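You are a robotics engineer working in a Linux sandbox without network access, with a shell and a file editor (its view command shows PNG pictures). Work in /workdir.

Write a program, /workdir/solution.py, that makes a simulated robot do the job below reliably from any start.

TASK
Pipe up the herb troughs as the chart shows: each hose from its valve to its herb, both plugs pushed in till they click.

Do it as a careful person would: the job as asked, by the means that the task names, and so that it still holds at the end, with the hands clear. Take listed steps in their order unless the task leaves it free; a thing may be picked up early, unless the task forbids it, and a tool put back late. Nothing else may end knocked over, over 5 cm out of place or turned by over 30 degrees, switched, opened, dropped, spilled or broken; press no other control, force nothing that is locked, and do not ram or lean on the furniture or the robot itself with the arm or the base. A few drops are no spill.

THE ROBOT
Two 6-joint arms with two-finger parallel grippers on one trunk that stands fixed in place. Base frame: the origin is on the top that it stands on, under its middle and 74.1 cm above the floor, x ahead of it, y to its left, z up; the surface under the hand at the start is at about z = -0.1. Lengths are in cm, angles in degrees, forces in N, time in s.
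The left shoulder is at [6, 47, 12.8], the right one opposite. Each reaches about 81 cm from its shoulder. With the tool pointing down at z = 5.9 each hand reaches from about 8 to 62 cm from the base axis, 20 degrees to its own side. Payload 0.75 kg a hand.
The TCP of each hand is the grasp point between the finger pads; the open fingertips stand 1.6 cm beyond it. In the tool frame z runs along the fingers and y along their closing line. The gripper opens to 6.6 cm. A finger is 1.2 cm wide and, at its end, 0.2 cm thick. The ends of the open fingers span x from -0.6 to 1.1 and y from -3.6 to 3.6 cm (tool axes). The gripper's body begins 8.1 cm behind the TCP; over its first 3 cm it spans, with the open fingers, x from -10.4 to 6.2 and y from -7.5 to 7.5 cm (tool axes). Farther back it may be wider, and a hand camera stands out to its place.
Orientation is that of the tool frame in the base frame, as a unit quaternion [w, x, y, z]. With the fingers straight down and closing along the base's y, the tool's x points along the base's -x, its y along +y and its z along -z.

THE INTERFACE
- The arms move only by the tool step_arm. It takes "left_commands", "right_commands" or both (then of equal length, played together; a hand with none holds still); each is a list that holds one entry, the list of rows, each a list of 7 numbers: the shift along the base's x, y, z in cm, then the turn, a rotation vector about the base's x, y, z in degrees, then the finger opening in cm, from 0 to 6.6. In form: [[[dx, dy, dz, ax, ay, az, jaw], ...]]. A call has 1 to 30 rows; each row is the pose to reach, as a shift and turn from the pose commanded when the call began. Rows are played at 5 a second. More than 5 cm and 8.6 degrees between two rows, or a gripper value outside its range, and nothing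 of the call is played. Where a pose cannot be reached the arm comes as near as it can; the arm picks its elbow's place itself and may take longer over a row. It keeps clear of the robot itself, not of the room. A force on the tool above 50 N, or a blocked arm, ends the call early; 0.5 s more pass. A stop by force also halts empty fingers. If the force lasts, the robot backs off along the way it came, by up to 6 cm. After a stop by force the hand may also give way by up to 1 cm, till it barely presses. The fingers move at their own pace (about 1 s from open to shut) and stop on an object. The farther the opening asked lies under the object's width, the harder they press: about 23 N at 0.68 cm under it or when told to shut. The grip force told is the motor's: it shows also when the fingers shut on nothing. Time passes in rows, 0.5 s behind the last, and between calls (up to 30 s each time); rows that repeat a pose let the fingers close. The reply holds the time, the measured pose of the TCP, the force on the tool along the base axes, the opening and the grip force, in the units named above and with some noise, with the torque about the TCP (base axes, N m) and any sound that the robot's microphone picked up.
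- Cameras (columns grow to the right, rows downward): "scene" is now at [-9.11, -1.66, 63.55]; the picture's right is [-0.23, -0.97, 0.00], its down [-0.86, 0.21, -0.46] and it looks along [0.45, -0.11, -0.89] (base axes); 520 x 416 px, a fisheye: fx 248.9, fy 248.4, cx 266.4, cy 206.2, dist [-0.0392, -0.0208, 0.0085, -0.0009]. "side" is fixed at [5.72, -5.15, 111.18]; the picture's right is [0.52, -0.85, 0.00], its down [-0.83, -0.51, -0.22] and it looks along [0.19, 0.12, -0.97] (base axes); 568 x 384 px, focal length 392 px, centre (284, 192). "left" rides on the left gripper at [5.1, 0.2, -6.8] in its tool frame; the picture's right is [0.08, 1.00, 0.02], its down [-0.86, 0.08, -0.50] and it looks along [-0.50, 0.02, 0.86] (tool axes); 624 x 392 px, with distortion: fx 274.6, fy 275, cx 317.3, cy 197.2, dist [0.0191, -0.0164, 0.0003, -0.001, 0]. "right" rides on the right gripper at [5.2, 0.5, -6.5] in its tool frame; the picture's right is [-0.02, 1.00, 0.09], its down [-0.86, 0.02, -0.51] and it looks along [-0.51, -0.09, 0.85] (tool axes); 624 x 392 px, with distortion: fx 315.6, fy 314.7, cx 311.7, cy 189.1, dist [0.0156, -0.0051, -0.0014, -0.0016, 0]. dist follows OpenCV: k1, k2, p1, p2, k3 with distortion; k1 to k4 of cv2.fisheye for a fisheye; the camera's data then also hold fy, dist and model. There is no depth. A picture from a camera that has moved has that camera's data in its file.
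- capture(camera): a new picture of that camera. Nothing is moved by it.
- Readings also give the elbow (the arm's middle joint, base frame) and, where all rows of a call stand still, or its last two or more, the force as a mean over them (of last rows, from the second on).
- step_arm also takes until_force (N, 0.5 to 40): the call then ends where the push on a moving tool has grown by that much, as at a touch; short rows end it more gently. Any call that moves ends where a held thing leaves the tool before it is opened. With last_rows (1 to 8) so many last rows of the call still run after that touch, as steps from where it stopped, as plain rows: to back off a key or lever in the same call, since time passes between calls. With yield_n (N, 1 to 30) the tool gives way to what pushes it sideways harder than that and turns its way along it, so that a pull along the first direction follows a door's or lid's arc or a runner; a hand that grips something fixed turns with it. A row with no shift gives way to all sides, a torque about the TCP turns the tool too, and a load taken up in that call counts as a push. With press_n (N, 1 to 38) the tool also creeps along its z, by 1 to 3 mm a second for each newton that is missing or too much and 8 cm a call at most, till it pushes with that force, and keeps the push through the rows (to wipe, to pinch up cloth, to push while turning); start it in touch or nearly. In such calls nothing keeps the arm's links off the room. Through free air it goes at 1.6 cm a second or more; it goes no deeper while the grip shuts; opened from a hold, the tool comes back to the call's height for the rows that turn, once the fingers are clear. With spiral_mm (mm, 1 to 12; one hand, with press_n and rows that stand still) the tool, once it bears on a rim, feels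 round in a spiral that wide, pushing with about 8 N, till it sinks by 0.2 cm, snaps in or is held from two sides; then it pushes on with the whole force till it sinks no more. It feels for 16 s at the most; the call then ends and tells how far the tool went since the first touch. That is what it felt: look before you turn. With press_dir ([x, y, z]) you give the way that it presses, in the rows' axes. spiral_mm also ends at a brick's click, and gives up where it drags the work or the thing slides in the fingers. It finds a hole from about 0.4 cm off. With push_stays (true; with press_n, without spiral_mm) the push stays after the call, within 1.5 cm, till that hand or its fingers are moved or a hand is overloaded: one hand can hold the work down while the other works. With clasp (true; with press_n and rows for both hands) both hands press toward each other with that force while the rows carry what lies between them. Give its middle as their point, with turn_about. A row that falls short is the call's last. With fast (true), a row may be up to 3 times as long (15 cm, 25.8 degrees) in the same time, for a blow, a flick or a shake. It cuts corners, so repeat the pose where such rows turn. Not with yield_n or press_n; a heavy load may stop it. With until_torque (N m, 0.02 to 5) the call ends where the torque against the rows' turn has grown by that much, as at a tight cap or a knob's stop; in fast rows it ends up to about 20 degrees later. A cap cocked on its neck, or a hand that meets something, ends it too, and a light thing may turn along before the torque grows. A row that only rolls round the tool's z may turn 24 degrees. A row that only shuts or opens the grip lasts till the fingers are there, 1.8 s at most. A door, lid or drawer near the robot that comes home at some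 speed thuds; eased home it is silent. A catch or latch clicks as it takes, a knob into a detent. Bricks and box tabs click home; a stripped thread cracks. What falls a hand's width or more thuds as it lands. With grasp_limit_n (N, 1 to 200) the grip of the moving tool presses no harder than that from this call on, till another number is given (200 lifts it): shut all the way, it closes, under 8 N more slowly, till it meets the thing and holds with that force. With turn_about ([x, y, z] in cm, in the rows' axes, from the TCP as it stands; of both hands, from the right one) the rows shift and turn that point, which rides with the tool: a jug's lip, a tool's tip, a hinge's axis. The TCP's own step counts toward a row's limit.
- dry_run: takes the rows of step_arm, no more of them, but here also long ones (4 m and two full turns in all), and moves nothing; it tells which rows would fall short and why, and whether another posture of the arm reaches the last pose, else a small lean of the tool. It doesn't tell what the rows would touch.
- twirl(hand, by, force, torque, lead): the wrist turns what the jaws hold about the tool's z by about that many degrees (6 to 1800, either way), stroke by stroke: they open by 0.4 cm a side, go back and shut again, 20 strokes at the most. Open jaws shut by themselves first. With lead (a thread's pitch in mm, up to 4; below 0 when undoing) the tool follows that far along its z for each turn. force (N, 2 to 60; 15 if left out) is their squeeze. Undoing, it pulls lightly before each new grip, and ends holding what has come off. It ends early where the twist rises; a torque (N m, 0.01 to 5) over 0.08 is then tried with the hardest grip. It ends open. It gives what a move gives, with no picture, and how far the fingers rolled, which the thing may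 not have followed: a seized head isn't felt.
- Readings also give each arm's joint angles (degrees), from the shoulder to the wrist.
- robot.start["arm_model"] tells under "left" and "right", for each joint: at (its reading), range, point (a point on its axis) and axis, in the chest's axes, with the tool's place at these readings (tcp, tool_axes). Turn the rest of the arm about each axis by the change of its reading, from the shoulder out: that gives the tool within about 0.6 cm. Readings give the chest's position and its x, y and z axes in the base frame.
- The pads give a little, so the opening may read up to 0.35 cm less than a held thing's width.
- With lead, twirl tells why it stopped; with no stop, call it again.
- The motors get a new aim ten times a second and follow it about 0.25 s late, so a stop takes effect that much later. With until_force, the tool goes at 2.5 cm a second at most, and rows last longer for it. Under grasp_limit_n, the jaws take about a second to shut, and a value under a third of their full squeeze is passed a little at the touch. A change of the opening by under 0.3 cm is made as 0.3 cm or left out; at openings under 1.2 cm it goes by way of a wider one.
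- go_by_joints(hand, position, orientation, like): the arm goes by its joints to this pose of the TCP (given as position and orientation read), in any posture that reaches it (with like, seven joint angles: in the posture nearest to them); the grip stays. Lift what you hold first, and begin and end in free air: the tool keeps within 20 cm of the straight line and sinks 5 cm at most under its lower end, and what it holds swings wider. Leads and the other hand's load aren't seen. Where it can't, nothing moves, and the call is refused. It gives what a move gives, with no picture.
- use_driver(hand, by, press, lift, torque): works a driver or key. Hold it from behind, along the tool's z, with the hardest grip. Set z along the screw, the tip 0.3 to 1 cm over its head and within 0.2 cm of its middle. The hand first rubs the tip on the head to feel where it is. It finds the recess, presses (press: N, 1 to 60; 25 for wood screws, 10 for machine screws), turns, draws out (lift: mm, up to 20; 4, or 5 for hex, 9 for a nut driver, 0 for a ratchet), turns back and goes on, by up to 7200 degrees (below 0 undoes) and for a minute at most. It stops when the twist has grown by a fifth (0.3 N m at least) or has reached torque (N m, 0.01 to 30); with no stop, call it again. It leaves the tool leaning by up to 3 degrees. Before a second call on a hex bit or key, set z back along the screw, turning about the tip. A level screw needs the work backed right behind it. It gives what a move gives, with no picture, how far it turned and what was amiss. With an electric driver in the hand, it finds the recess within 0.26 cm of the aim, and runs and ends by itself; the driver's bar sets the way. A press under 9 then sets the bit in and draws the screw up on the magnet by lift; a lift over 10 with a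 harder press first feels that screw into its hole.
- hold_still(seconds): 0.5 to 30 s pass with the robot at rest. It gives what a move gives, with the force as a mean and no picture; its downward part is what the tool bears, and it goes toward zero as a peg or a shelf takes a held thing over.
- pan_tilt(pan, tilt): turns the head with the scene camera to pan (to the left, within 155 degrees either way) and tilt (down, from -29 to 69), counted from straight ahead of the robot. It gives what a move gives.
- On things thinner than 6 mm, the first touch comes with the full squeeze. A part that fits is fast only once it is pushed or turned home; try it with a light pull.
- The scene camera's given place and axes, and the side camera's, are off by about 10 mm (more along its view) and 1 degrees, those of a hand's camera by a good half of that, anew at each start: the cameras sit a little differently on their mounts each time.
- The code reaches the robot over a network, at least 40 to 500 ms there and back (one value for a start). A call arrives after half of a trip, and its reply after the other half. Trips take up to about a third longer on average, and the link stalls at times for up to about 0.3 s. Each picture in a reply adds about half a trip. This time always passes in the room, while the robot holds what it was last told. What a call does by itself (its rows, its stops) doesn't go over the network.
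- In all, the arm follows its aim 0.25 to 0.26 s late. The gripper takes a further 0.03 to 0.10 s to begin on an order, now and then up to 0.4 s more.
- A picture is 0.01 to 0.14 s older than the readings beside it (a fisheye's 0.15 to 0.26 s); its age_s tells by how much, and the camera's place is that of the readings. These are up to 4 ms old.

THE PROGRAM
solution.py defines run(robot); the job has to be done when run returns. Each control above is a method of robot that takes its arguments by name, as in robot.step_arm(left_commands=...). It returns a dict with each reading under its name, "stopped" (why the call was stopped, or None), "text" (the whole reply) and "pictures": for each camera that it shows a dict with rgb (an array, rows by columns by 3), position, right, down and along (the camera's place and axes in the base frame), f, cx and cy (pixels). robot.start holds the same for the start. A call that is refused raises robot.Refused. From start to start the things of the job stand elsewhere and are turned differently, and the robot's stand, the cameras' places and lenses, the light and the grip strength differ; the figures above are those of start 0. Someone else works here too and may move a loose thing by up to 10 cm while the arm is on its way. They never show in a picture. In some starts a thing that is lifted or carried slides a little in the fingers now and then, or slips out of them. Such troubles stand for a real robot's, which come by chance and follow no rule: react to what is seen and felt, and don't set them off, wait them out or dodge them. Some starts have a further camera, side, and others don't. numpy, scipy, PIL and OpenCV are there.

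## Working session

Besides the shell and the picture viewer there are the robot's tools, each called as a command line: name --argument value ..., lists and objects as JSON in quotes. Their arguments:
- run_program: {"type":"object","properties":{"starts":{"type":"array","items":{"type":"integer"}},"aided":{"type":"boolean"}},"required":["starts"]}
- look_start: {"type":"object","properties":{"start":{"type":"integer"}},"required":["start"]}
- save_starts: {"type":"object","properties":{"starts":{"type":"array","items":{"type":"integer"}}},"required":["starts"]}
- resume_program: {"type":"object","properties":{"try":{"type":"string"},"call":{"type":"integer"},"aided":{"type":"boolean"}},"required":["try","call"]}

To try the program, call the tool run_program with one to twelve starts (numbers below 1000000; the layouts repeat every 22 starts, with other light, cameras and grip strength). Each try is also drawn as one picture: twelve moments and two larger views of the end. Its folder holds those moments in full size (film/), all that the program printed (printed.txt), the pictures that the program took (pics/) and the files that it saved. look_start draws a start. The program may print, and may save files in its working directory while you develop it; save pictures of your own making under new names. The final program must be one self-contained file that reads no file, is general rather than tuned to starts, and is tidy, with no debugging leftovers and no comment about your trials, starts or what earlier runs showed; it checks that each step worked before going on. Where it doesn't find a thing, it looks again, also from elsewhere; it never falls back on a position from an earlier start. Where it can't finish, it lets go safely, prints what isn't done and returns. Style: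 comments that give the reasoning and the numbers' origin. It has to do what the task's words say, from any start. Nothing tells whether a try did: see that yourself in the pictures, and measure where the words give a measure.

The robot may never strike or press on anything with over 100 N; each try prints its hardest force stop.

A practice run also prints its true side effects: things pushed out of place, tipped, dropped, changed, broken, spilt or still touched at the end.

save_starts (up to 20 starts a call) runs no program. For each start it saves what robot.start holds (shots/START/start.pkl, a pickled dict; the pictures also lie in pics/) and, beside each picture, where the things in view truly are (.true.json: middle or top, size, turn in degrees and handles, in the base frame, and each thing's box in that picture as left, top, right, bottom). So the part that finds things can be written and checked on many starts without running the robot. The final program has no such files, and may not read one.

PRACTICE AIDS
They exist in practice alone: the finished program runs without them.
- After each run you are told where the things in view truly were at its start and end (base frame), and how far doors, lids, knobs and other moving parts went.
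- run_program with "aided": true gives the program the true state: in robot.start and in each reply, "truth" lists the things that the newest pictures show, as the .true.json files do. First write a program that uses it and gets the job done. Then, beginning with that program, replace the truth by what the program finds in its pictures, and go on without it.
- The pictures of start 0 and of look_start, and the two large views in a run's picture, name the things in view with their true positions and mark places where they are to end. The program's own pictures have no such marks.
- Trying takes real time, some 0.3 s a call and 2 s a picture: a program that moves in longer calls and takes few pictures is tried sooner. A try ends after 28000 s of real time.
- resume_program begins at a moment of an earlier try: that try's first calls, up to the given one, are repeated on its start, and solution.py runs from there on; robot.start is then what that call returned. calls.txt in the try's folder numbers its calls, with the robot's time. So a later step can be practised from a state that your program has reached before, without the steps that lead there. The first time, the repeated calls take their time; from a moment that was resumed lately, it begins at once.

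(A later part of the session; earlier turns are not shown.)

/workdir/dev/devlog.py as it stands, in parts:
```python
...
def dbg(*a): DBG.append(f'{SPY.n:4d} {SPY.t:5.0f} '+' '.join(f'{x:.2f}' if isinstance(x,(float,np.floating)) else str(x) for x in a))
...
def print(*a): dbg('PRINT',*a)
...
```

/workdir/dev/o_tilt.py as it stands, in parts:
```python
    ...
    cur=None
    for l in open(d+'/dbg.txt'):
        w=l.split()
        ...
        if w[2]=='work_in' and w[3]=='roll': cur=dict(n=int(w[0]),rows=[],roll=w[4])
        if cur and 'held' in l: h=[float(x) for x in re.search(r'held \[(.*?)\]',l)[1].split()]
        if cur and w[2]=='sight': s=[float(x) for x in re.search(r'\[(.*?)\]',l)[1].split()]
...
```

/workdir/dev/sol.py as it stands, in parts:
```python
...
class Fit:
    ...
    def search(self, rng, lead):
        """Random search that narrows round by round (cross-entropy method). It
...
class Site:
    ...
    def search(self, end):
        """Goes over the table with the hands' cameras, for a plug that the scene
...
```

```bash
cd /workdir; cat > dev/cyc.py <<'EOF'
"""cyc.py DIR from to: one line per twist cycle"""
import sys,re,glob
d=sorted(glob.glob(f'/workdir/runs/*{sys.argv[1]}'))[-1]; a,b=map(int,sys.argv[2:4]); out=[]
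f=lambda s:' '.join(s.split()).replace('0.','.').replace('[ ','[').replace(' ]',']')
for l in open(d+'/dbg.txt'):
    w=l.split()
    if len(w)<3 or not w[0].isdigit() or not a<=int(w[0])<=b: continue
    if 'held' in l: h=re.search(r'held \[(.*?)\]',l)[1].split(); pic=w[3]
    elif w[2]=='fit' and w[4]!='Plug': bx=w[-2].replace('0.','.')+('' if 'ok' in w else 'NO')
    elif w[2]=='sight': out.append(f"{w[0]} {pic} x{float(h[0]):.2f} t{-float(h[4]):.0f} {bx} "+f(re.search(r'\[(.*?)\]',l)[0]))
    elif w[2]=='twist': out[-1]+=f' {w[4]} {float(w[5]):.1f}'
    elif w[2] not in('fit','moveerr','CANDS'): out.append(' '.join(w)[:130])
print('\n'.join(out[::int(sys.argv[4]) if len(sys.argv)>4 else 1]))
EOF
python3 dev/cyc.py 062_start197 45 252; echo; python3 dev/cyc.py 062_start191 74 420 2 | head -70
```

```text
47 82 ENDS [('r', 'v', 7.62), ('y', 'v', 3.81), ('b', 'v', 0.0), ('w', 'v', -3.81), ('o', 'v', -7.62), ('r', 's', -4.28), ('y', 'l
50 88 FETCH the yellow plug at the valve block [45.64 3.73 -0.44]
52 108 WAY yellow p19 [0. 0. 0. 0.]
52 108 PICK left yellow [ 45.7 3.64 0.85 -13.67 0.72] 0.00 0 35
63 126 shut 1.22
63 126 gripped 1.22 [ 0.28 0. 1.14 0. -35.32]
66 130 CONNECT the yellow plug at the valve block 3.81 [ 2.1 -40. -4. 3. ]
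70 p25 x0.24 t35 .95/107 [-4.07 -.19 2.84]
72 p26 x0.25 t35 .99/114 [-3.59 .17 -.15]
74 p27 x0.25 t35 .99/111 [-2.38 -.01 .12]
76 p28 x0.25 t35 .97/126 [-1.23 .1 .05]
78 p29 x0.25 t35 .97/125 [-.75 .07 -.05]
79 149 work_in roll -40
80 p30 x0.26 t35 .97/124 [-.05 .02 -.04] d0.0 2.0
83 p31 x0.26 t35 .97/124 [.06 .06 -.] d-0.0 2.0
86 p32 x0.26 t35 .97/124 [.08 .1 -.05] d-0.1 2.5
88 p33 x0.26 t34 .97/124 [.16 .05 -.] d-0.2 2.5
90 p34 x0.23 t36 .97/124 [.19 .02 -.05] d0.6 3.0
92 p35 x0.24 t36 .97/124 [.2 .03 -.04] d0.5 3.5
94 p36 x0.23 t36 .97/124 [.4 .05 -.03] d0.5 3.5
96 p37 x0.23 t36 .97/124 [.44 .06 -.02] d0.4 3.5
98 p38 x0.23 t36 .97/124 [.46 .05 -.02] d0.3 4.0
100 p39 x0.23 t35 .96/124 [.48 .05 -.02] d0.3 4.3
102 p40 x0.22 t35 .98/124 [.47 .05 -.02] d0.2 4.6
104 p41 x0.21 t35 .97/124 [.51 .05 -.02] d0.1 4.9
106 p42 x0.20 t35 .97/123 [.52 .04 -.02] d0.1 5.2
108 p43 x0.19 t35 .97/124 [.54 .04 -.02] d0.1 5.5
110 p44 x0.19 t35 .98/124 [.58 .04 -.01] d1.6 5.5
112 p45 x0.18 t35 .98/124 [.54 .05 -.02] d1.5 5.8
114 p46 x0.17 t35 .96/125 [.5 .04 -.02] d2.9 5.8
116 p47 x0.17 t33 .97/124 [.51 .03 -.02] d2.4 6.1
118 p48 x0.16 t32 .97/124 [.51 .04 -.02] d2.6 6.1
120 p49 x0.17 t32 .98/124 [.51 .03 -.02] d2.3 5.1
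122 p50 x0.17 t31 .97/121 [.5 .03 -.02] d2.1 5.4
124 p51 x0.17 t31 .97/125 [.5 .03 -.01] d1.8 4.4
126 p52 x0.16 t30 .98/123 [.52 .02 -.02]
126 306 CHECK draw_box the yellow plug at the valve block [-1.24 -1.32 9.09]
128 p53 x0.16 t29 .96/124 [.48 .04 .01]
130 p54 x0.17 t26 .97/124 [.41 .05 .02]
132 p55 x0.17 t26 .83/124 [.42 .05 .03]
132 313 CHECK drawn [-1.27 -1.2 7.71] d-0.2 4.7
134 p56 x0.14 t29 .85/123 [.37 .12 .06]
134 320 CHECK draw_box the yellow plug at the valve block [-1.7 -1.22 9.82]
136 p57 x0.15 t29 .83/124 [.34 .09 .05]
138 p58 x0.15 t29 .90/124 [.4 .05 .02]
140 p59 x0.15 t29 .91/124 [.41 .04 .01]
140 327 CHECK drawn [-1.59 -1.4 8.89]
141 p60 x0.16 t29 .93/124 [.37 .04 .] d0.0 -2.5
143 p61 x0.15 t28 .88/120 [-.23 -.19 -.05]
144 338 work_in -> False
146 p62 x0.15 t29 .96/100 [-3.38 -.04 .06]
148 p63 x0.15 t29 .96/101 [-2.29 -.1 .14]
150 p64 x0.15 t29 .92/92 [-1.28 .07 .1]
152 p65 x0.15 t29 .95/91 [-.68 .05 .12]
153 350 work_in roll -30
154 p66 x0.15 t28 .94/104 [-.01 -. .1] d-0.0 2.0
157 p67 x0.14 t29 .91/110 [.06 .07 .08] d0.0 2.0
160 p68 x0.14 t29 .94/108 [.06 .05 .05] d0.1 2.5
162 p69 x0.14 t29 .91/111 [.15 .07 .03] d0.1 2.5
164 p70 x0.11 t34 .91/110 [.13 -.01 -.08] d1.3 2.5
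166 p71 x0.11 t34 .93/110 [.15 .05 -.01] d1.5 3.0
168 p72 x0.11 t33 .97/109 [.07 .09 -.02] d0.7 3.5
170 p73 x0.11 t33 .92/112 [.11 .11 .03] d1.1 2.5
172 p74 x0.11 t33 .97/109 [-.05 .12 -.08] d0.0 3.0
174 p75 x0.10 t34 .88/113 [.06 .11 .07] d0.6 2.0
176 p76 x0.10 t34 .96/109 [.03 .08 -.09] d0.3 2.5
178 p77 x0.09 t33 .89/112 [.05 .1 .06] d0.5 3.0
180 p78 x0.09 t33 .92/109 [.03 .07 -.05] d0.3 2.0
182 p79 x0.08 t33 .91/111 [.06 .07 .06] d0.6 2.5
184 p80 x0.09 t33 .93/109 [-.02 .1 -.05] d0.0 3.0
186 p81 x0.07 t35 .86/113 [.08 .08 .07]
187 p82 x0.07 t35 .84/113 [.04 .09 .07]
188 468 work_in -> False
190 p83 x0.07 t35 .98/102 [-3.58 .02 -.21]
192 p84 x0.07 t35 .97/100 [-2.37 .06 -.13]
194 p85 x0.07 t35 .96/95 [-1.33 .04 -.15]
196 p86 x0.07 t35 .95/95 [-.71 .05 -.18]
197 481 work_in roll -20
198 p87 x0.07 t35 .96/102 [-.08 .02 -.13] d-0.0 2.0
201 p88 x0.08 t35 .91/102 [.02 -.01 -.03] d-0.1 2.0
204 p89 x0.08 t35 .94/101 [.04 .07 -.05] d0.3 2.0
206 p90 x0.08 t35 .88/102 [.12 .05 -.02] d1.0 2.0
209 p91 x0.08 t35 .93/100 [.05 .06 -.11] d0.2 2.0
211 p92 x0.07 t34 .87/103 [.05 .1 -.02] d0.2 2.0
213 p93 x0.07 t34 .94/103 [-.02 .06 -.12] d-0.0 2.0
215 p94 x0.07 t34 .87/101 [.13 .05 -.02] d0.8 2.5
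217 p95 x0.07 t34 .86/102 [.09 .05 -.08] d0.3 2.0
219 p96 x0.06 t33 .87/101 [.1 .06 -.05] d0.3 2.0
221 p97 x0.05 t33 .85/100 [.08 .03 -.08] d0.1 2.5
223 p98 x0.05 t33 .86/100 [.2 .06 -.] d1.1 2.0
225 p99 x0.05 t33 .88/100 [.11 .04 -.06] d0.1 2.5
227 p100 x0.05 t33 .88/101 [.2 .04 -.01] d1.0 2.0
229 p101 x0.05 t32 .87/101 [.29 .04 .] d1.8 2.0
231 p102 x0.05 t32 .86/103 [.4 .05 .01] d2.3 2.0
233 p103 x0.05 t32 .87/104 [.39 .05 .] d2.2 2.0
235 p104 x0.05 t32 .87/103 [.44 .05 .] d2.1 2.0
237 p105 x0.05 t31 .87/102 [.45 .04 .] d1.9 2.5
239 p106 x0.05 t31 .87/103 [.47 .04 .01] d1.8 3.0
241 p107 x0.05 t31 .90/104 [.48 .04 .01] d1.7 2.0
243 p108 x0.05 t31 .88/104 [.46 .03 .] d1.7 2.5
245 p109 x0.06 t31 .89/102 [.45 .03 .01] d1.6 3.0
247 p110 x0.07 t30 .83/103 [.5 .03 .01]
247 655 CHECK draw_box the yellow plug at the valve block [-5.65 -0.65 20.09]
249 p111 x0.07 t31 .88/108 [-.57 -.49 -.18]
249 658 CHECK drawn [-5.64 -0.67 20.3 ]
250 p112 x0.07 t31 .90/107 [-.59 -.49 -.18]
251 662 work_in -> False
251 662 PRINT the yellow plug at the valve block: the plug does not go in
251 662 LAY DOWN

74 134 CHECK shifted [0.89 0.16 8.89]
79 157 WAY yellow p26 [0. 0. 0. 0.]
90 171 shut 1.25
93 174 CONNECT the yellow plug at the valve block 3.81 [ 0. 0. -4. 3.]
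98 p33 x0.13 t35 1.00/55 [-3.76 .2 -.03]
102 p35 x0.12 t35 1.00/75 [-1.35 .02 -.05]
105 186 work_in roll 0
109 p38 x0.14 t34 1.00/74 [.1 -. -.01] d-0.2 2.0
115 p40 x0.16 t32 1.00/72 [.21 -. -.04] d0.5 2.0
121 p42 x0.17 t30 1.00/75 [.35 -.01 -.03] d1.2 2.0
127 p44 x0.17 t28 .97/73 [.44 -.02 -.01] d1.0 2.0
133 p46 x0.18 t27 .92/71 [.48 -.01 -.01] d0.3 2.0
139 p48 x0.18 t26 .96/72 [.5 -.01 -.01] d-0.2 2.0
145 p50 x0.18 t25 .96/73 [.52 -. -.01] d-0.3 2.0
151 p52 x0.17 t25 .96/75 [.55 -.01 -.01] d-0.4 2.0
154 315 CHECK draw_box the yellow plug at the valve block [-1.98 -0.32 8.47]
158 p55 x0.17 t25 .96/73 [.53 -.01 -.02]
162 p57 x0.17 t25 .96/73 [.53 -.01 -.01]
164 324 CHECK drawn [-0.12 0.12 1.65] d-0.4 2.5
170 p60 x0.17 t25 .96/72 [.53 -.01 -.02] d-0.4 2.5
176 p62 x0.17 t25 .99/74 [.54 -.01 -.02] d-0.4 2.0
182 p64 x0.17 t25 .99/75 [.53 -.01 -.02] d-0.4 2.5
188 p66 x0.17 t25 .97/75 [.53 -.01 -.01] d-0.4 2.5
194 p68 x0.17 t25 .97/73 [.55 -.01 -.02]
196 p69 x0.17 t25 .96/75 [.55 -.01 -.01]
200 p71 x0.17 t25 .96/74 [.54 -. -.01]
204 p73 x0.17 t25 .96/72 [.54 .01 -.01]
206 414 CHECK drawn [-0.13 0.13 2.3 ] d-0.4 2.5
212 p76 x0.16 t25 .97/72 [.54 -.01 -.01] d-0.4 2.0
218 p78 x0.17 t25 .97/75 [.53 -.01 -.02] d-0.4 2.5
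224 p80 x0.16 t25 .97/75 [.56 -.02 -.01] d-0.5 2.5
230 p82 x0.16 t25 .97/75 [.57 -.01 -.01] d-0.5 2.5
233 486 CHECK draw_box the yellow plug at the valve block [-1.89 0.07 9.64]
237 p85 x0.16 t25 .97/74 [.55 -. -.02]
241 p87 x0.16 t25 .96/73 [.54 -. -.01]
245 p89 x0.16 t25 .96/72 [.54 . -.01]
248 p90 x0.16 t25 .97/75 [.55 -.01 -.01] d-0.5 2.0
254 p92 x0.16 t25 .97/76 [.55 -.01 -.02] d-0.5 2.5
260 p94 x0.15 t25 .97/76 [.55 -.01 -.02] d-0.5 2.5
266 p96 x0.15 t25 .96/76 [.55 -.01 -.03] d-0.5 2.5
272 p98 x0.16 t25 .97/74 [.54 -.01 -.02]
274 p99 x0.15 t25 .97/72 [.53 -.01 -.02]
278 p101 x0.15 t25 .99/76 [.54 -. -.02]
282 p103 x0.15 t25 .99/74 [.53 -.01 -.01]
285 p104 x0.15 t25 .97/77 [.53 -. -.02] d-0.5 2.0
291 p106 x0.15 t25 .96/76 [.54 -.01 -.02] d-0.5 2.0
297 p108 x0.15 t25 .97/78 [.55 -.01 -.02] d-0.5 2.0
303 p110 x0.15 t25 .99/76 [.54 -. -.01] d-0.5 2.0
309 p112 x0.14 t25 .96/76 [.56 -.01 -.02] d-0.5 2.0
315 p114 x0.14 t25 .97/77 [.58 -.01 -.02]
317 p115 x0.14 t25 .99/76 [.58 -.01 -.02]
321 p117 x0.13 t25 .99/78 [.57 -.01 -.02]
323 672 CHECK drawn [-0.34 0.04 1.81] d-0.6 3.0
329 p120 x0.13 t24 .96/79 [.59 -.01 -.02] d-0.6 2.5
335 p122 x0.13 t24 .99/77 [.58 -.01 -.02] d-0.6 2.0
341 p124 x0.13 t24 .97/74 [.52 -.03 -.02] d0.0 -2.5
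347 p126 x0.13 t24 .96/69 [.4 -.03 -.01] d0.0 -2.5
353 p128 x0.13 t24 .97/72 [.27 -.03 -.02] d0.0 -2.5
359 p130 x0.12 t23 .92/62 [-.34 -.16 -.27]
362 p131 x0.11 t23 .95/44 [-3.61 .02 -.05]
366 p133 x0.11 t23 .93/74 [-1.41 .08 .01]
369 777 work_in roll 0
373 p136 x0.12 t23 .99/69 [-.01 .02 .16] d0.0 2.0
379 p138 x0.12 t23 .99/67 [.23 -.01 -.04] d2.3 2.0
385 p140 x0.11 t23 .99/72 [.38 -.02 -.04] d3.2 2.5
391 p142 x0.10 t21 .99/74 [.53 -.02 -.03] d2.8 2.5
397 p144 x0.11 t21 .99/73 [.58 -.01 -.03] d2.5 2.5
403 p146 x0.11 t20 .99/77 [.62 -.02 -.03] d2.2 2.5
409 p148 x0.11 t20 .99/79 [.67 -.03 -.03] d2.3 2.5
415 p150 x0.11 t20 .99/78 [.73 -.02 -.02] d2.3 2.0
```

```bash
cd /workdir; python3 dev/cyc.py 062_start197 252 460 | grep -v -E "WAY|shut|gripped" | awk '/ p[0-9]+ x/{if(n++%3)next}1' | head -50; echo; python3 dev/cyc.py 062_start197 700 903 | grep -v -E "WAY|shut|gripped" | awk '/ p[0-9]+ x/{if(n++%3)next}1'; echo;  python3 dev/cyc.py 062_start191 1020 1300 | grep -v -E "WAY|shut|gripped" | grep -v "\[-[1-4]\." | head -90
```

```text
266 690 FETCH the orange plug at the valve block [ 34.15 -22.88 -0.4 ]
268 706 PICK right orange [ 34.07 -22.86 0.82 2.07 0.15] 0.00 0 48
281 728 CONNECT the orange plug at the valve block -7.62 [ 1.32 -10. -4. 3. ]
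292 p120 x0.19 t48 .95/127 [-3.91 -.18 2.81]
298 p123 x0.20 t48 .96/57 [-1.38 -.07 .03]
301 756 work_in roll -10
305 p126 x0.21 t47 .85/40 [-.19 -.04 -.14] d-0.0 2.0
313 p129 x0.21 t47 .91/43 [-.01 .02 .04] d-0.0 2.0
322 p132 x0.21 t47 .90/42 [.04 -.01 -.01] d0.1 2.0
328 p135 x0.21 t47 .93/44 [-.06 .03 .02] d-0.0 2.5
334 p138 x0.21 t47 .89/36 [.26 .02 .] d2.2 3.0
340 p141 x0.20 t46 .97/36 [.28 .03 -.01] d2.3 2.5
346 p144 x0.19 t46 .97/37 [.29 .03 -.] d2.2 4.0
351 924 heard snap
353 p147 x0.18 t46 .89/38 [.64 .02 .01]
353 927 CHECK draw_box the orange plug at the valve block [-6.61 -1.16 16.2 ]
359 p150 x0.18 t46 .74/39 [.4 . -.01]
365 p153 x0.18 t46 .87/38 [.64 .02 .01]
369 949 CHECK drawn [-4.3 -0.04 17.62]
369 949 work_in -> True
375 961 CONNECT the orange plug at the valve block -7.62 CHECK reseat
377 980 DEPTH the orange plug at the valve block 0.90
377 980 PICK right orange [59.65 -8.73 4.56 9.79 0.79] 42
387 996 work_in roll -10
388 p162 x0.16 t42 .96/52 [.75 .01 .01]
388 996 CHECK draw_box the orange plug at the valve block [-4.38 0.03 18.67]
394 p165 x0.15 t42 .84/45 [.48 .05 .01]
396 1007 CHECK drawn [-3.87 0.35 19.04]
396 1007 work_in -> True
402 1019 CONNECT the orange plug at the valve block -7.62 CHECK reseat
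404 1032 DEPTH the orange plug at the valve block 0.90
404 1032 PICK right orange [58.98 -8.97 4.56 8.34 0.71] 42
418 1054 work_in roll -10
419 1054 CHECK draw_box the orange plug at the valve block [-3.91 0.4 20.05]
421 p175 x0.11 t41 .81/43 [.45 .04 .03]
427 p178 x0.10 t42 .93/41 [.55 .01 .02]
427 1065 CHECK drawn [-3.39 0.58 18.74]
427 1065 work_in -> True
433 1077 CONNECT the orange plug at the valve block -7.62 CHECK reseat
435 1089 DEPTH the orange plug at the valve block 0.88
435 1089 PICK right orange [58.47 -9.24 4.56 8.04 1.16] 42
447 1109 work_in roll -10
448 1109 CHECK draw_box the orange plug at the valve block [-3.41 0.67 20.07]
452 p187 x0.17 t42 .90/40 [.56 .02 .02]
456 1119 CHECK drawn [-3.14 0.69 19.03]
456 1119 work_in -> True

702 1642 CONNECT the white plug at the valve block -3.81 [ 0.21 0. -4. 3. ]
710 p262 x0.08 t42 .96/109 [-3.99 .08 2.96]
716 p265 x0.08 t41 .93/69 [-1.19 -.08 .05]
719 1666 work_in roll 0
723 p268 x0.08 t41 .92/89 [.08 -.03 -.05] d-0.0 2.0
732 p271 x0.08 t41 .87/94 [.25 -.04 -.03] d-0.0 2.5
741 p274 x0.08 t41 .91/94 [.42 -.02 -.04] d-0.1 2.5
750 p277 x0.08 t43 .87/95 [.48 -.02 -.02] d2.3 3.5
759 p280 x0.08 t43 .90/93 [.52 -.04 -.03] d2.0 4.3
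767 p283 x0.08 t41 .88/94 [.49 -.02 -.03] d2.9 4.9
775 p286 x0.08 t40 .87/91 [.53 -.02 -.03] d2.8 5.5
783 p289 x0.08 t38 .91/90 [.5 -.02 -.04] d2.1 5.1
789 p292 x0.08 t37 .93/88 [.52 -.02 -.02] d1.5 3.4
798 p295 x0.08 t35 .85/88 [.49 .01 -.02] d1.1 3.4
807 p298 x0.08 t34 .84/86 [.39 -.02 .02] d0.6 3.4
815 p301 x0.08 t34 .82/89 [.44 -.02 .01] d0.6 3.4
821 p304 x0.08 t34 .80/86 [.43 -.02 .] d0.6 3.4
827 p307 x0.08 t34 .85/86 [.5 .01 .01] d0.6 4.7
830 2024 STOPPED stopped in row 24 (right hand): the force on the tool passed its limit at 50 N (the readings are from after the s
830 2024 PRINT the white plug at the valve block: the right arm stopped in row 24 (right hand): the force on the tool passed its l
830 2024 work_in -> Stuck
833 2030 PRINT the white plug at the valve block: the plug is stuck short of the click
836 2036 CONNECT the white plug at the valve block -3.81 CHECK reseat
838 2046 CHECK depth the white plug at the valve block 0.49
838 2046 PICK right white [60.29 -3.26 4.5 12.94 2.55] 48
850 2065 work_in roll 0
854 p317 x-0.08 t47 .94/93 [.43 -.02 -.03] d-0.3 2.0
861 p320 x-0.09 t47 .89/92 [.56 -.04 -.04] d-0.4 2.5
867 p323 x-0.10 t46 .89/87 [.56 -.04 -.05] d1.0 3.5
872 2142 heard snap
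873 p326 x-0.11 t46 .90/91 [.9 -.03 -.04]
873 2142 CHECK draw_box the white plug at the valve block [-5.83 -2.08 13.49]
879 p329 x-0.11 t46 .85/86 [.81 .02 -.02]
885 p332 x-0.11 t46 .85/85 [.8 .02 -.01]
891 p335 x-0.11 t46 .84/92 [.75 .01 -.01]
897 p338 x-0.10 t47 .93/84 [.82 -.01 -.01]
897 2171 CHECK drawn [-2.39 0.12 17.13]
897 2171 work_in -> True
903 2184 CONNECT the white plug at the valve block -3.81 CHECK reseat

1024 p366 x-0.00 t28 .94/77 [-.66 -.04 .1]
1025 2117 work_in roll 0
1026 p367 x-0.00 t28 .96/75 [-.02 -.03 .04] d-0.0 2.0
1029 p368 x0.01 t28 .96/70 [.19 -.05 -.] d0.0 2.0
1031 p369 x0.02 t28 .96/73 [.3 -.07 -.03] d0.1 2.0
1033 p370 x0.03 t28 .95/76 [.38 -.06 -.01] d0.1 2.0
1035 p371 x0.04 t28 .95/75 [.47 -.06 -.01] d0.1 2.0
1037 p372 x0.05 t27 .95/78 [.58 -.05 -.01] d-0.1 2.0
1039 p373 x0.05 t29 .96/75 [.6 -.06 -.01] d0.4 2.5
1041 p374 x0.07 t29 .97/74 [.69 -.06 -.02] d0.4 2.5
1043 p375 x0.08 t28 .97/75 [.78 -.06 -.02] d0.2 2.5
1044 2180 heard snap
1045 p376 x0.10 t27 .96/73 [.87 -.06 -.02]
1045 2180 work_in -> True
1051 2190 FETCH the orange plug at the valve block [ 35.04 -24.85 0.42]
1053 2192 PICK right orange [ 35.36 -24.88 0.82 47.82 1.57] 0.00 0 42
1068 2212 CONNECT the orange plug at the valve block -7.62 [ 0.88 -20. -4. 3. ]
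1090 p388 x0.18 t41 .89/28 [-.82 -.04 .01]
1091 2238 work_in roll -20
1092 p389 x0.18 t41 .91/35 [-.08 .02 .01] d-0.0 2.0
1095 p390 x0.18 t41 .94/32 [-.09 -.04 -.16] d-0.0 2.0
1098 p391 x0.18 t41 .97/34 [-.09 -.05 .1] d-0.0 2.0
1100 p392 x0.18 t41 .96/28 [-.23 -.21 -.25] d-0.0 2.0
1102 p393 x0.18 t41 .94/33 [-.07 -.06 .05] d-0.0 2.0
1104 p394 x0.18 t41 .94/34 [-.06 -.05 -.15] d-0.0 2.0
1106 p395 x0.18 t41 .97/34 [-.03 -.04 .06]
1107 p396 x0.18 t41 .94/34 [-.08 -.02 .07]
1108 2281 work_in -> False
1116 p400 x0.18 t42 1.00/23 [-.76 -.05 .11]
1117 2290 work_in roll -30
1118 p401 x0.18 t41 1.00/23 [-.2 -.06 .06] d-0.0 2.0
1121 p402 x0.18 t41 1.00/23 [-.02 -.03 -.04] d-0.0 2.0
1124 p403 x0.18 t41 1.00/24 [-.04 .01 .06] d-0.0 2.0
1126 p404 x0.18 t41 1.00/22 [-.07 -.01 -.1] d-0.0 2.5
1128 p405 x0.18 t41 1.00/25 [-.1 -.02 .11] d-0.0 2.0
1130 p406 x0.18 t41 1.00/23 [.04 .02 -.06] d0.3 2.0
1132 p407 x0.18 t41 .96/24 [.03 .02 -.] d0.2 2.0
1134 p408 x0.18 t41 1.00/23 [.01 .03 -.07] d0.1 2.5
1136 p409 x0.18 t41 1.00/24 [-. .03 -.] d-0.0 2.0
1138 p410 x0.18 t41 .96/23 [.02 .03 -.06] d0.1 2.5
1140 p411 x0.18 t41 .96/25 [-. . .03] d-0.0 2.0
1142 p412 x0.18 t41 1.00/23 [.03 -. -.07]
1143 p413 x0.19 t42 .92/25 [-.03 .02 -.07]
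1144 2365 work_in -> False
1152 p417 x0.17 t41 .94/17 [-.86 -.15 -.19]
1154 p418 x0.18 t42 1.00/19 [-.42 .13 -.2]
1155 2376 work_in roll -30
1156 p419 x0.18 t41 1.00/20 [-.13 .14 -.08] d-0.0 2.0
1158 p420 x0.18 t41 1.00/19 [-.19 -.02 -.26] d-0.0 2.0
1160 p421 x0.19 t42 1.00/23 [-.1 .06 -.05] d-0.0 2.0
1162 p422 x0.19 t41 1.00/23 [-.04 -. -.04] d-0.0 2.0
1164 p423 x0.19 t41 1.00/23 [-.04 .05 -.04] d-0.0 2.0
1166 p424 x0.18 t41 1.00/23 [-.02 . -.05] d-0.0 2.5
1168 p425 x0.18 t41 1.00/22 [.04 .04 -.01] d0.2 2.0
1170 p426 x0.18 t41 1.00/23 [.06 .01 -.06] d0.6 2.5
1172 p427 x0.18 t41 .95/21 [.04 .05 -.06] d0.4 2.0
1174 p428 x0.18 t41 .95/20 [.06 .04 -.05] d0.5 2.5
1176 p429 x0.17 t41 .96/23 [.11 .01 -.03] d1.0 2.5
1178 p430 x0.17 t41 1.00/23 [.12 .01 -.05] d1.0 2.0
1180 p431 x0.17 t41 1.00/23 [.12 -.01 -.04] d1.1 2.5
1182 p432 x0.17 t41 1.00/23 [.08 .02 -.05]
1183 p433 x0.17 t41 .96/24 [.03 .02 -.05]
1184 2455 work_in -> False
1184 2455 PRINT the orange plug at the valve block: the plug does not go in
1184 2455 LAY DOWN
1202 2482 FETCH the orange plug at the valve block [30.97 -8.24 0.44]
1204 2490 PICK right orange [31.19 -8.37 0.82 64.46 0.46] 0.00 0 35
1221 2512 CONNECT the orange plug at the valve block -7.62 [ 3.84 -30. -4. 3. ]
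1235 p446 x0.21 t35 1.00/15 [-.69 .2 .02]
1236 2528 work_in roll -30
1237 p447 x0.21 t35 .85/20 [-.1 .19 .08] d-0.0 2.0
1240 p448 x0.21 t35 .65/26 [.05 -.06 -.02] d-0.0 2.0
1243 p449 x0.21 t35 .76/21 [-.04 .12 .03] d0.0 2.0
1245 p450 x0.21 t35 .67/24 [.11 -. -.08] d1.1 2.0
1247 p451 x0.22 t35 .61/23 [.18 -.01 -.08] d1.5 2.0
1249 p452 x0.21 t35 .67/21 [.05 -.03 -.2] d0.4 2.5
1251 p453 x0.21 t35 .78/23 [.09 .06 .01] d0.8 2.0
1253 p454 x0.21 t35 .65/23 [.08 -.01 -.09] d0.8 2.5
1255 p455 x0.21 t35 .70/20 [.18 -.01 -.08] d1.7 3.0
1258 p456 x0.21 t35 1.00/15 [.09 -.33 -.63]
1259 p457 x0.20 t35 1.00/15 [-.01 -.3 -.63]
1260 2597 work_in -> False
1268 p461 x0.19 t35 .94/17 [-.7 -.15 .16]
1270 p462 x0.19 t35 .94/17 [-.41 -.14 .03]
1271 2606 work_in roll -30
1272 p463 x0.19 t35 .73/26 [-.15 -.13 .02] d-0.0 2.0
1275 p464 x0.20 t35 .73/26 [.08 -.05 -.02] d0.0 2.0
1278 p465 x0.20 t35 .70/27 [.11 -.07 .01] d1.1 2.0
1280 p466 x0.20 t35 .68/22 [.15 -.04 -.08] d1.5 2.0
1282 p467 x0.20 t35 .76/17 [.23 -.1 -.2] d1.5 2.0
```

```bash
cd /workdir; ls parts dev | head -150; wc -l parts/*.py; grep -n "def " parts/60_job.py
```

```text
dev:
aid.py
an1.py
an_col.py
b.sh
ba.pkl
ba.py
base0.py
base1.py
blob.py
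blob_153_421.py
blob_39_283.py
blob_59_414.py
blob_63_291.py
blob_71_171.py
blob_85_1131.py
blob_85_49.py
build.sh
bx.py
cal_box.py
cal_finger.py
cal_fp.py
calib8.py
cam0.py
collect.py
collect2.py
creep.pkl
crop.py
cyc.py
d.sh
data8.py
devlog.py
dry.pkl
dump.py
ed.py
ev.py
fake.py
fits.pkl
ins.py
ins2.py
kfit.py
lay.py
lay2.py
layouts.pkl
mont.py
multi.sh
mv.py
mv2.py
o_153.py
o_59.py
o_85.py
o_bar.py
o_bar2.py
o_box.py
o_cand.py
o_creep.py
o_creep2.py
o_creep3.py
o_creep4.py
o_cyc.py
o_dry.py
o_dump.py
o_gap.py
o_grain.py
o_ins.py
o_j.py
o_lay.py
o_lift.py
o_noway.py
o_ord.py
o_park.py
o_pick.py
o_plan.py
o_plugfit.py
o_post.py
o_post2.py
o_pull.py
o_r2.py
o_reach.py
o_room.py
o_room2.py
o_route.py
o_start.py
o_start2.py
o_sv.py
o_take.py
o_tilt.py
o_top.py
o_trace.py
o_tug.py
o_tug2.py
o_w.py
o_wrist.py
parts_023
parts_025
parts_032
parts_034
parts_037
parts_040
parts_043
parts_048
parts_049
parts_055
parts_058
parts_059
parts_061
pic.py
plugs.pkl
post.pkl
pp.py
replay.py
scenes.py
sight.pkl
sights.py
slide.py
smoke.py
smoke2.py
sol.py
sol025.py
sol_base.py
sol_v1.py
starts.pkl
state.py
stiff.py
sum.py
t_ctl.py
t_dry.py
t_hand.py
t_ins.py
t_ins2.py
t_ins3.py
t_job.py
t_k.py
t_lib.py
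t_x.py
t_x1.py
thawb.py
top22.pkl
top24.pkl
top28.pkl
top33.pkl
top35.pkl
top39.pkl
tr.py
tracks.py
truths.py
ways.py
x.py
x.sh
xo.sh
   115 parts/10_base.py
   265 parts/20_arm.py
   364 parts/30_view.py
   372 parts/40_things.py
   162 parts/50_plan.py
  1018 parts/60_job.py
  2296 total
7:    def __init__(self, colour, box, y):
14:    def __str__(self):
18:    def filled(self):
22:    def filled(self, filled):
26:    def margin(self):
31:    def supposed(self, filled):
37:    def seat(self, depth=SEATED):
41:    def aim(self, depth):
49:    def __init__(self, robot):
64:    def rest_pose(arm, tilt=10):
68:    def park(self, arm):
87:    def use(self, arm):
92:    def nearer_arm(self, place):
95:    def find_fingers(self, arm):
110:    def table_top(self, view):
118:    def open_ground(self, view):
129:    def look_over(self):
143:    def aim_camera(self, arm, point, yaw, tilt, distance):
159:    def survey(self, arm, box):
174:    def prepare(self):
197:    def clutter(self, places, yaw):
203:    def inspect(self, arm, colour, place):
229:    def search(self, end):
243:    def measure_depth(self, end):
271:    def __init__(self, robot):
275:    def twin(self, end):
279:    def neighbours(self, end):
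283:    def approach(self, arm, end, tilt):
287:        def pose(roll, depth=SEATED, lift=0.0):
290:        def rated(cost, roll, standoff, lift):
313:    def grip_strain(self, end, place, yaw, arm, tilt, roll=0.0):
319:    def grips_for(self, end):
326:    def plan(self, end, place, yaw, roll=0.0):
334:    def taker(self, end):
338:    def least_strain(self, end):
341:    def hindrance(self, end):
348:    def any_grip(self, end, place, yaw):
355:    def in_the_way(self, view):
363:    def way_in(self, view):
380:    def follow_plug(self, view):
385:    def check_grip(self, view, slip=1.0):
392:    def grip_is_sound(self):
398:    def is_snagged(self, view):
405:    def grip(self, arm, tilt, run_up=0.0, roll=0.0, crowded=False):
408:        def pose(back=0.0, lift=0.0):
436:    def lift(self, arm, draw_back):
448:    def plug_pose(self, place, yaw, roll=0.0, pitch=0.0):
454:    def carry(self, arm, end, goal):
461:    def let_go(self, arm, jaw=JAW):
467:    def spot_cost(self, spots, yaw):
473:    def carry_to_free_spot(self, arm, end):
497:    def lay_down(self, arm, end):
510:    def hose_grips(self, view):
527:    def plan_pull(self, view, end):
529:        def hand(place, yaw, tilt):
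534:        def rated(place, yaw, arm, flip, tilt):
558:    def pull_clear(self, arm, end):
587:    def sight_socket(self, arm, end, slip=0.4, shove=0.02):
595:    def tip(self, end):
599:    def tip_pose(self, end, tip, roll):
607:    def line_up(self, arm, end, approach, seen):
624:    def twist(self, arm, box, pose, most, push, down=0.0):
628:        def rolled(angle):
631:        def is_free(angle):
646:    def draw_box(self, arm, end, roll):
664:    def press_home(self, arm, end, roll):
705:    def draw_out(self, arm, end):
718:    def work_in(self, arm, end, roll):
732:    def leave(self, arm, end, approach):
741:    def held_approach(self, arm, end):
749:    def connect(self, arm, end):
766:    def reseat(self, end):
781:    def block_pose(self, side, tilt, change=(0, 0, 0)):
788:    def block_grip(self, change):
790:        def strain(arm, side, tilt):
797:    def make_room(self, ends):
800:        def serves(aside, strain):
821:    def shift(self, block, arm, *grip):
845:    def place_block(self, ends):
858:    def handle(self):
870:    def fetch(self, end, place, arm):
899:    def candidates(self):
932:    def next_step(self, ends):
950:    def check_plugs(self):
956:    def attempt(self, step, subject, *arguments):
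968:    def advance(self):
990:    def work(self):
1001:def run(robot):
```

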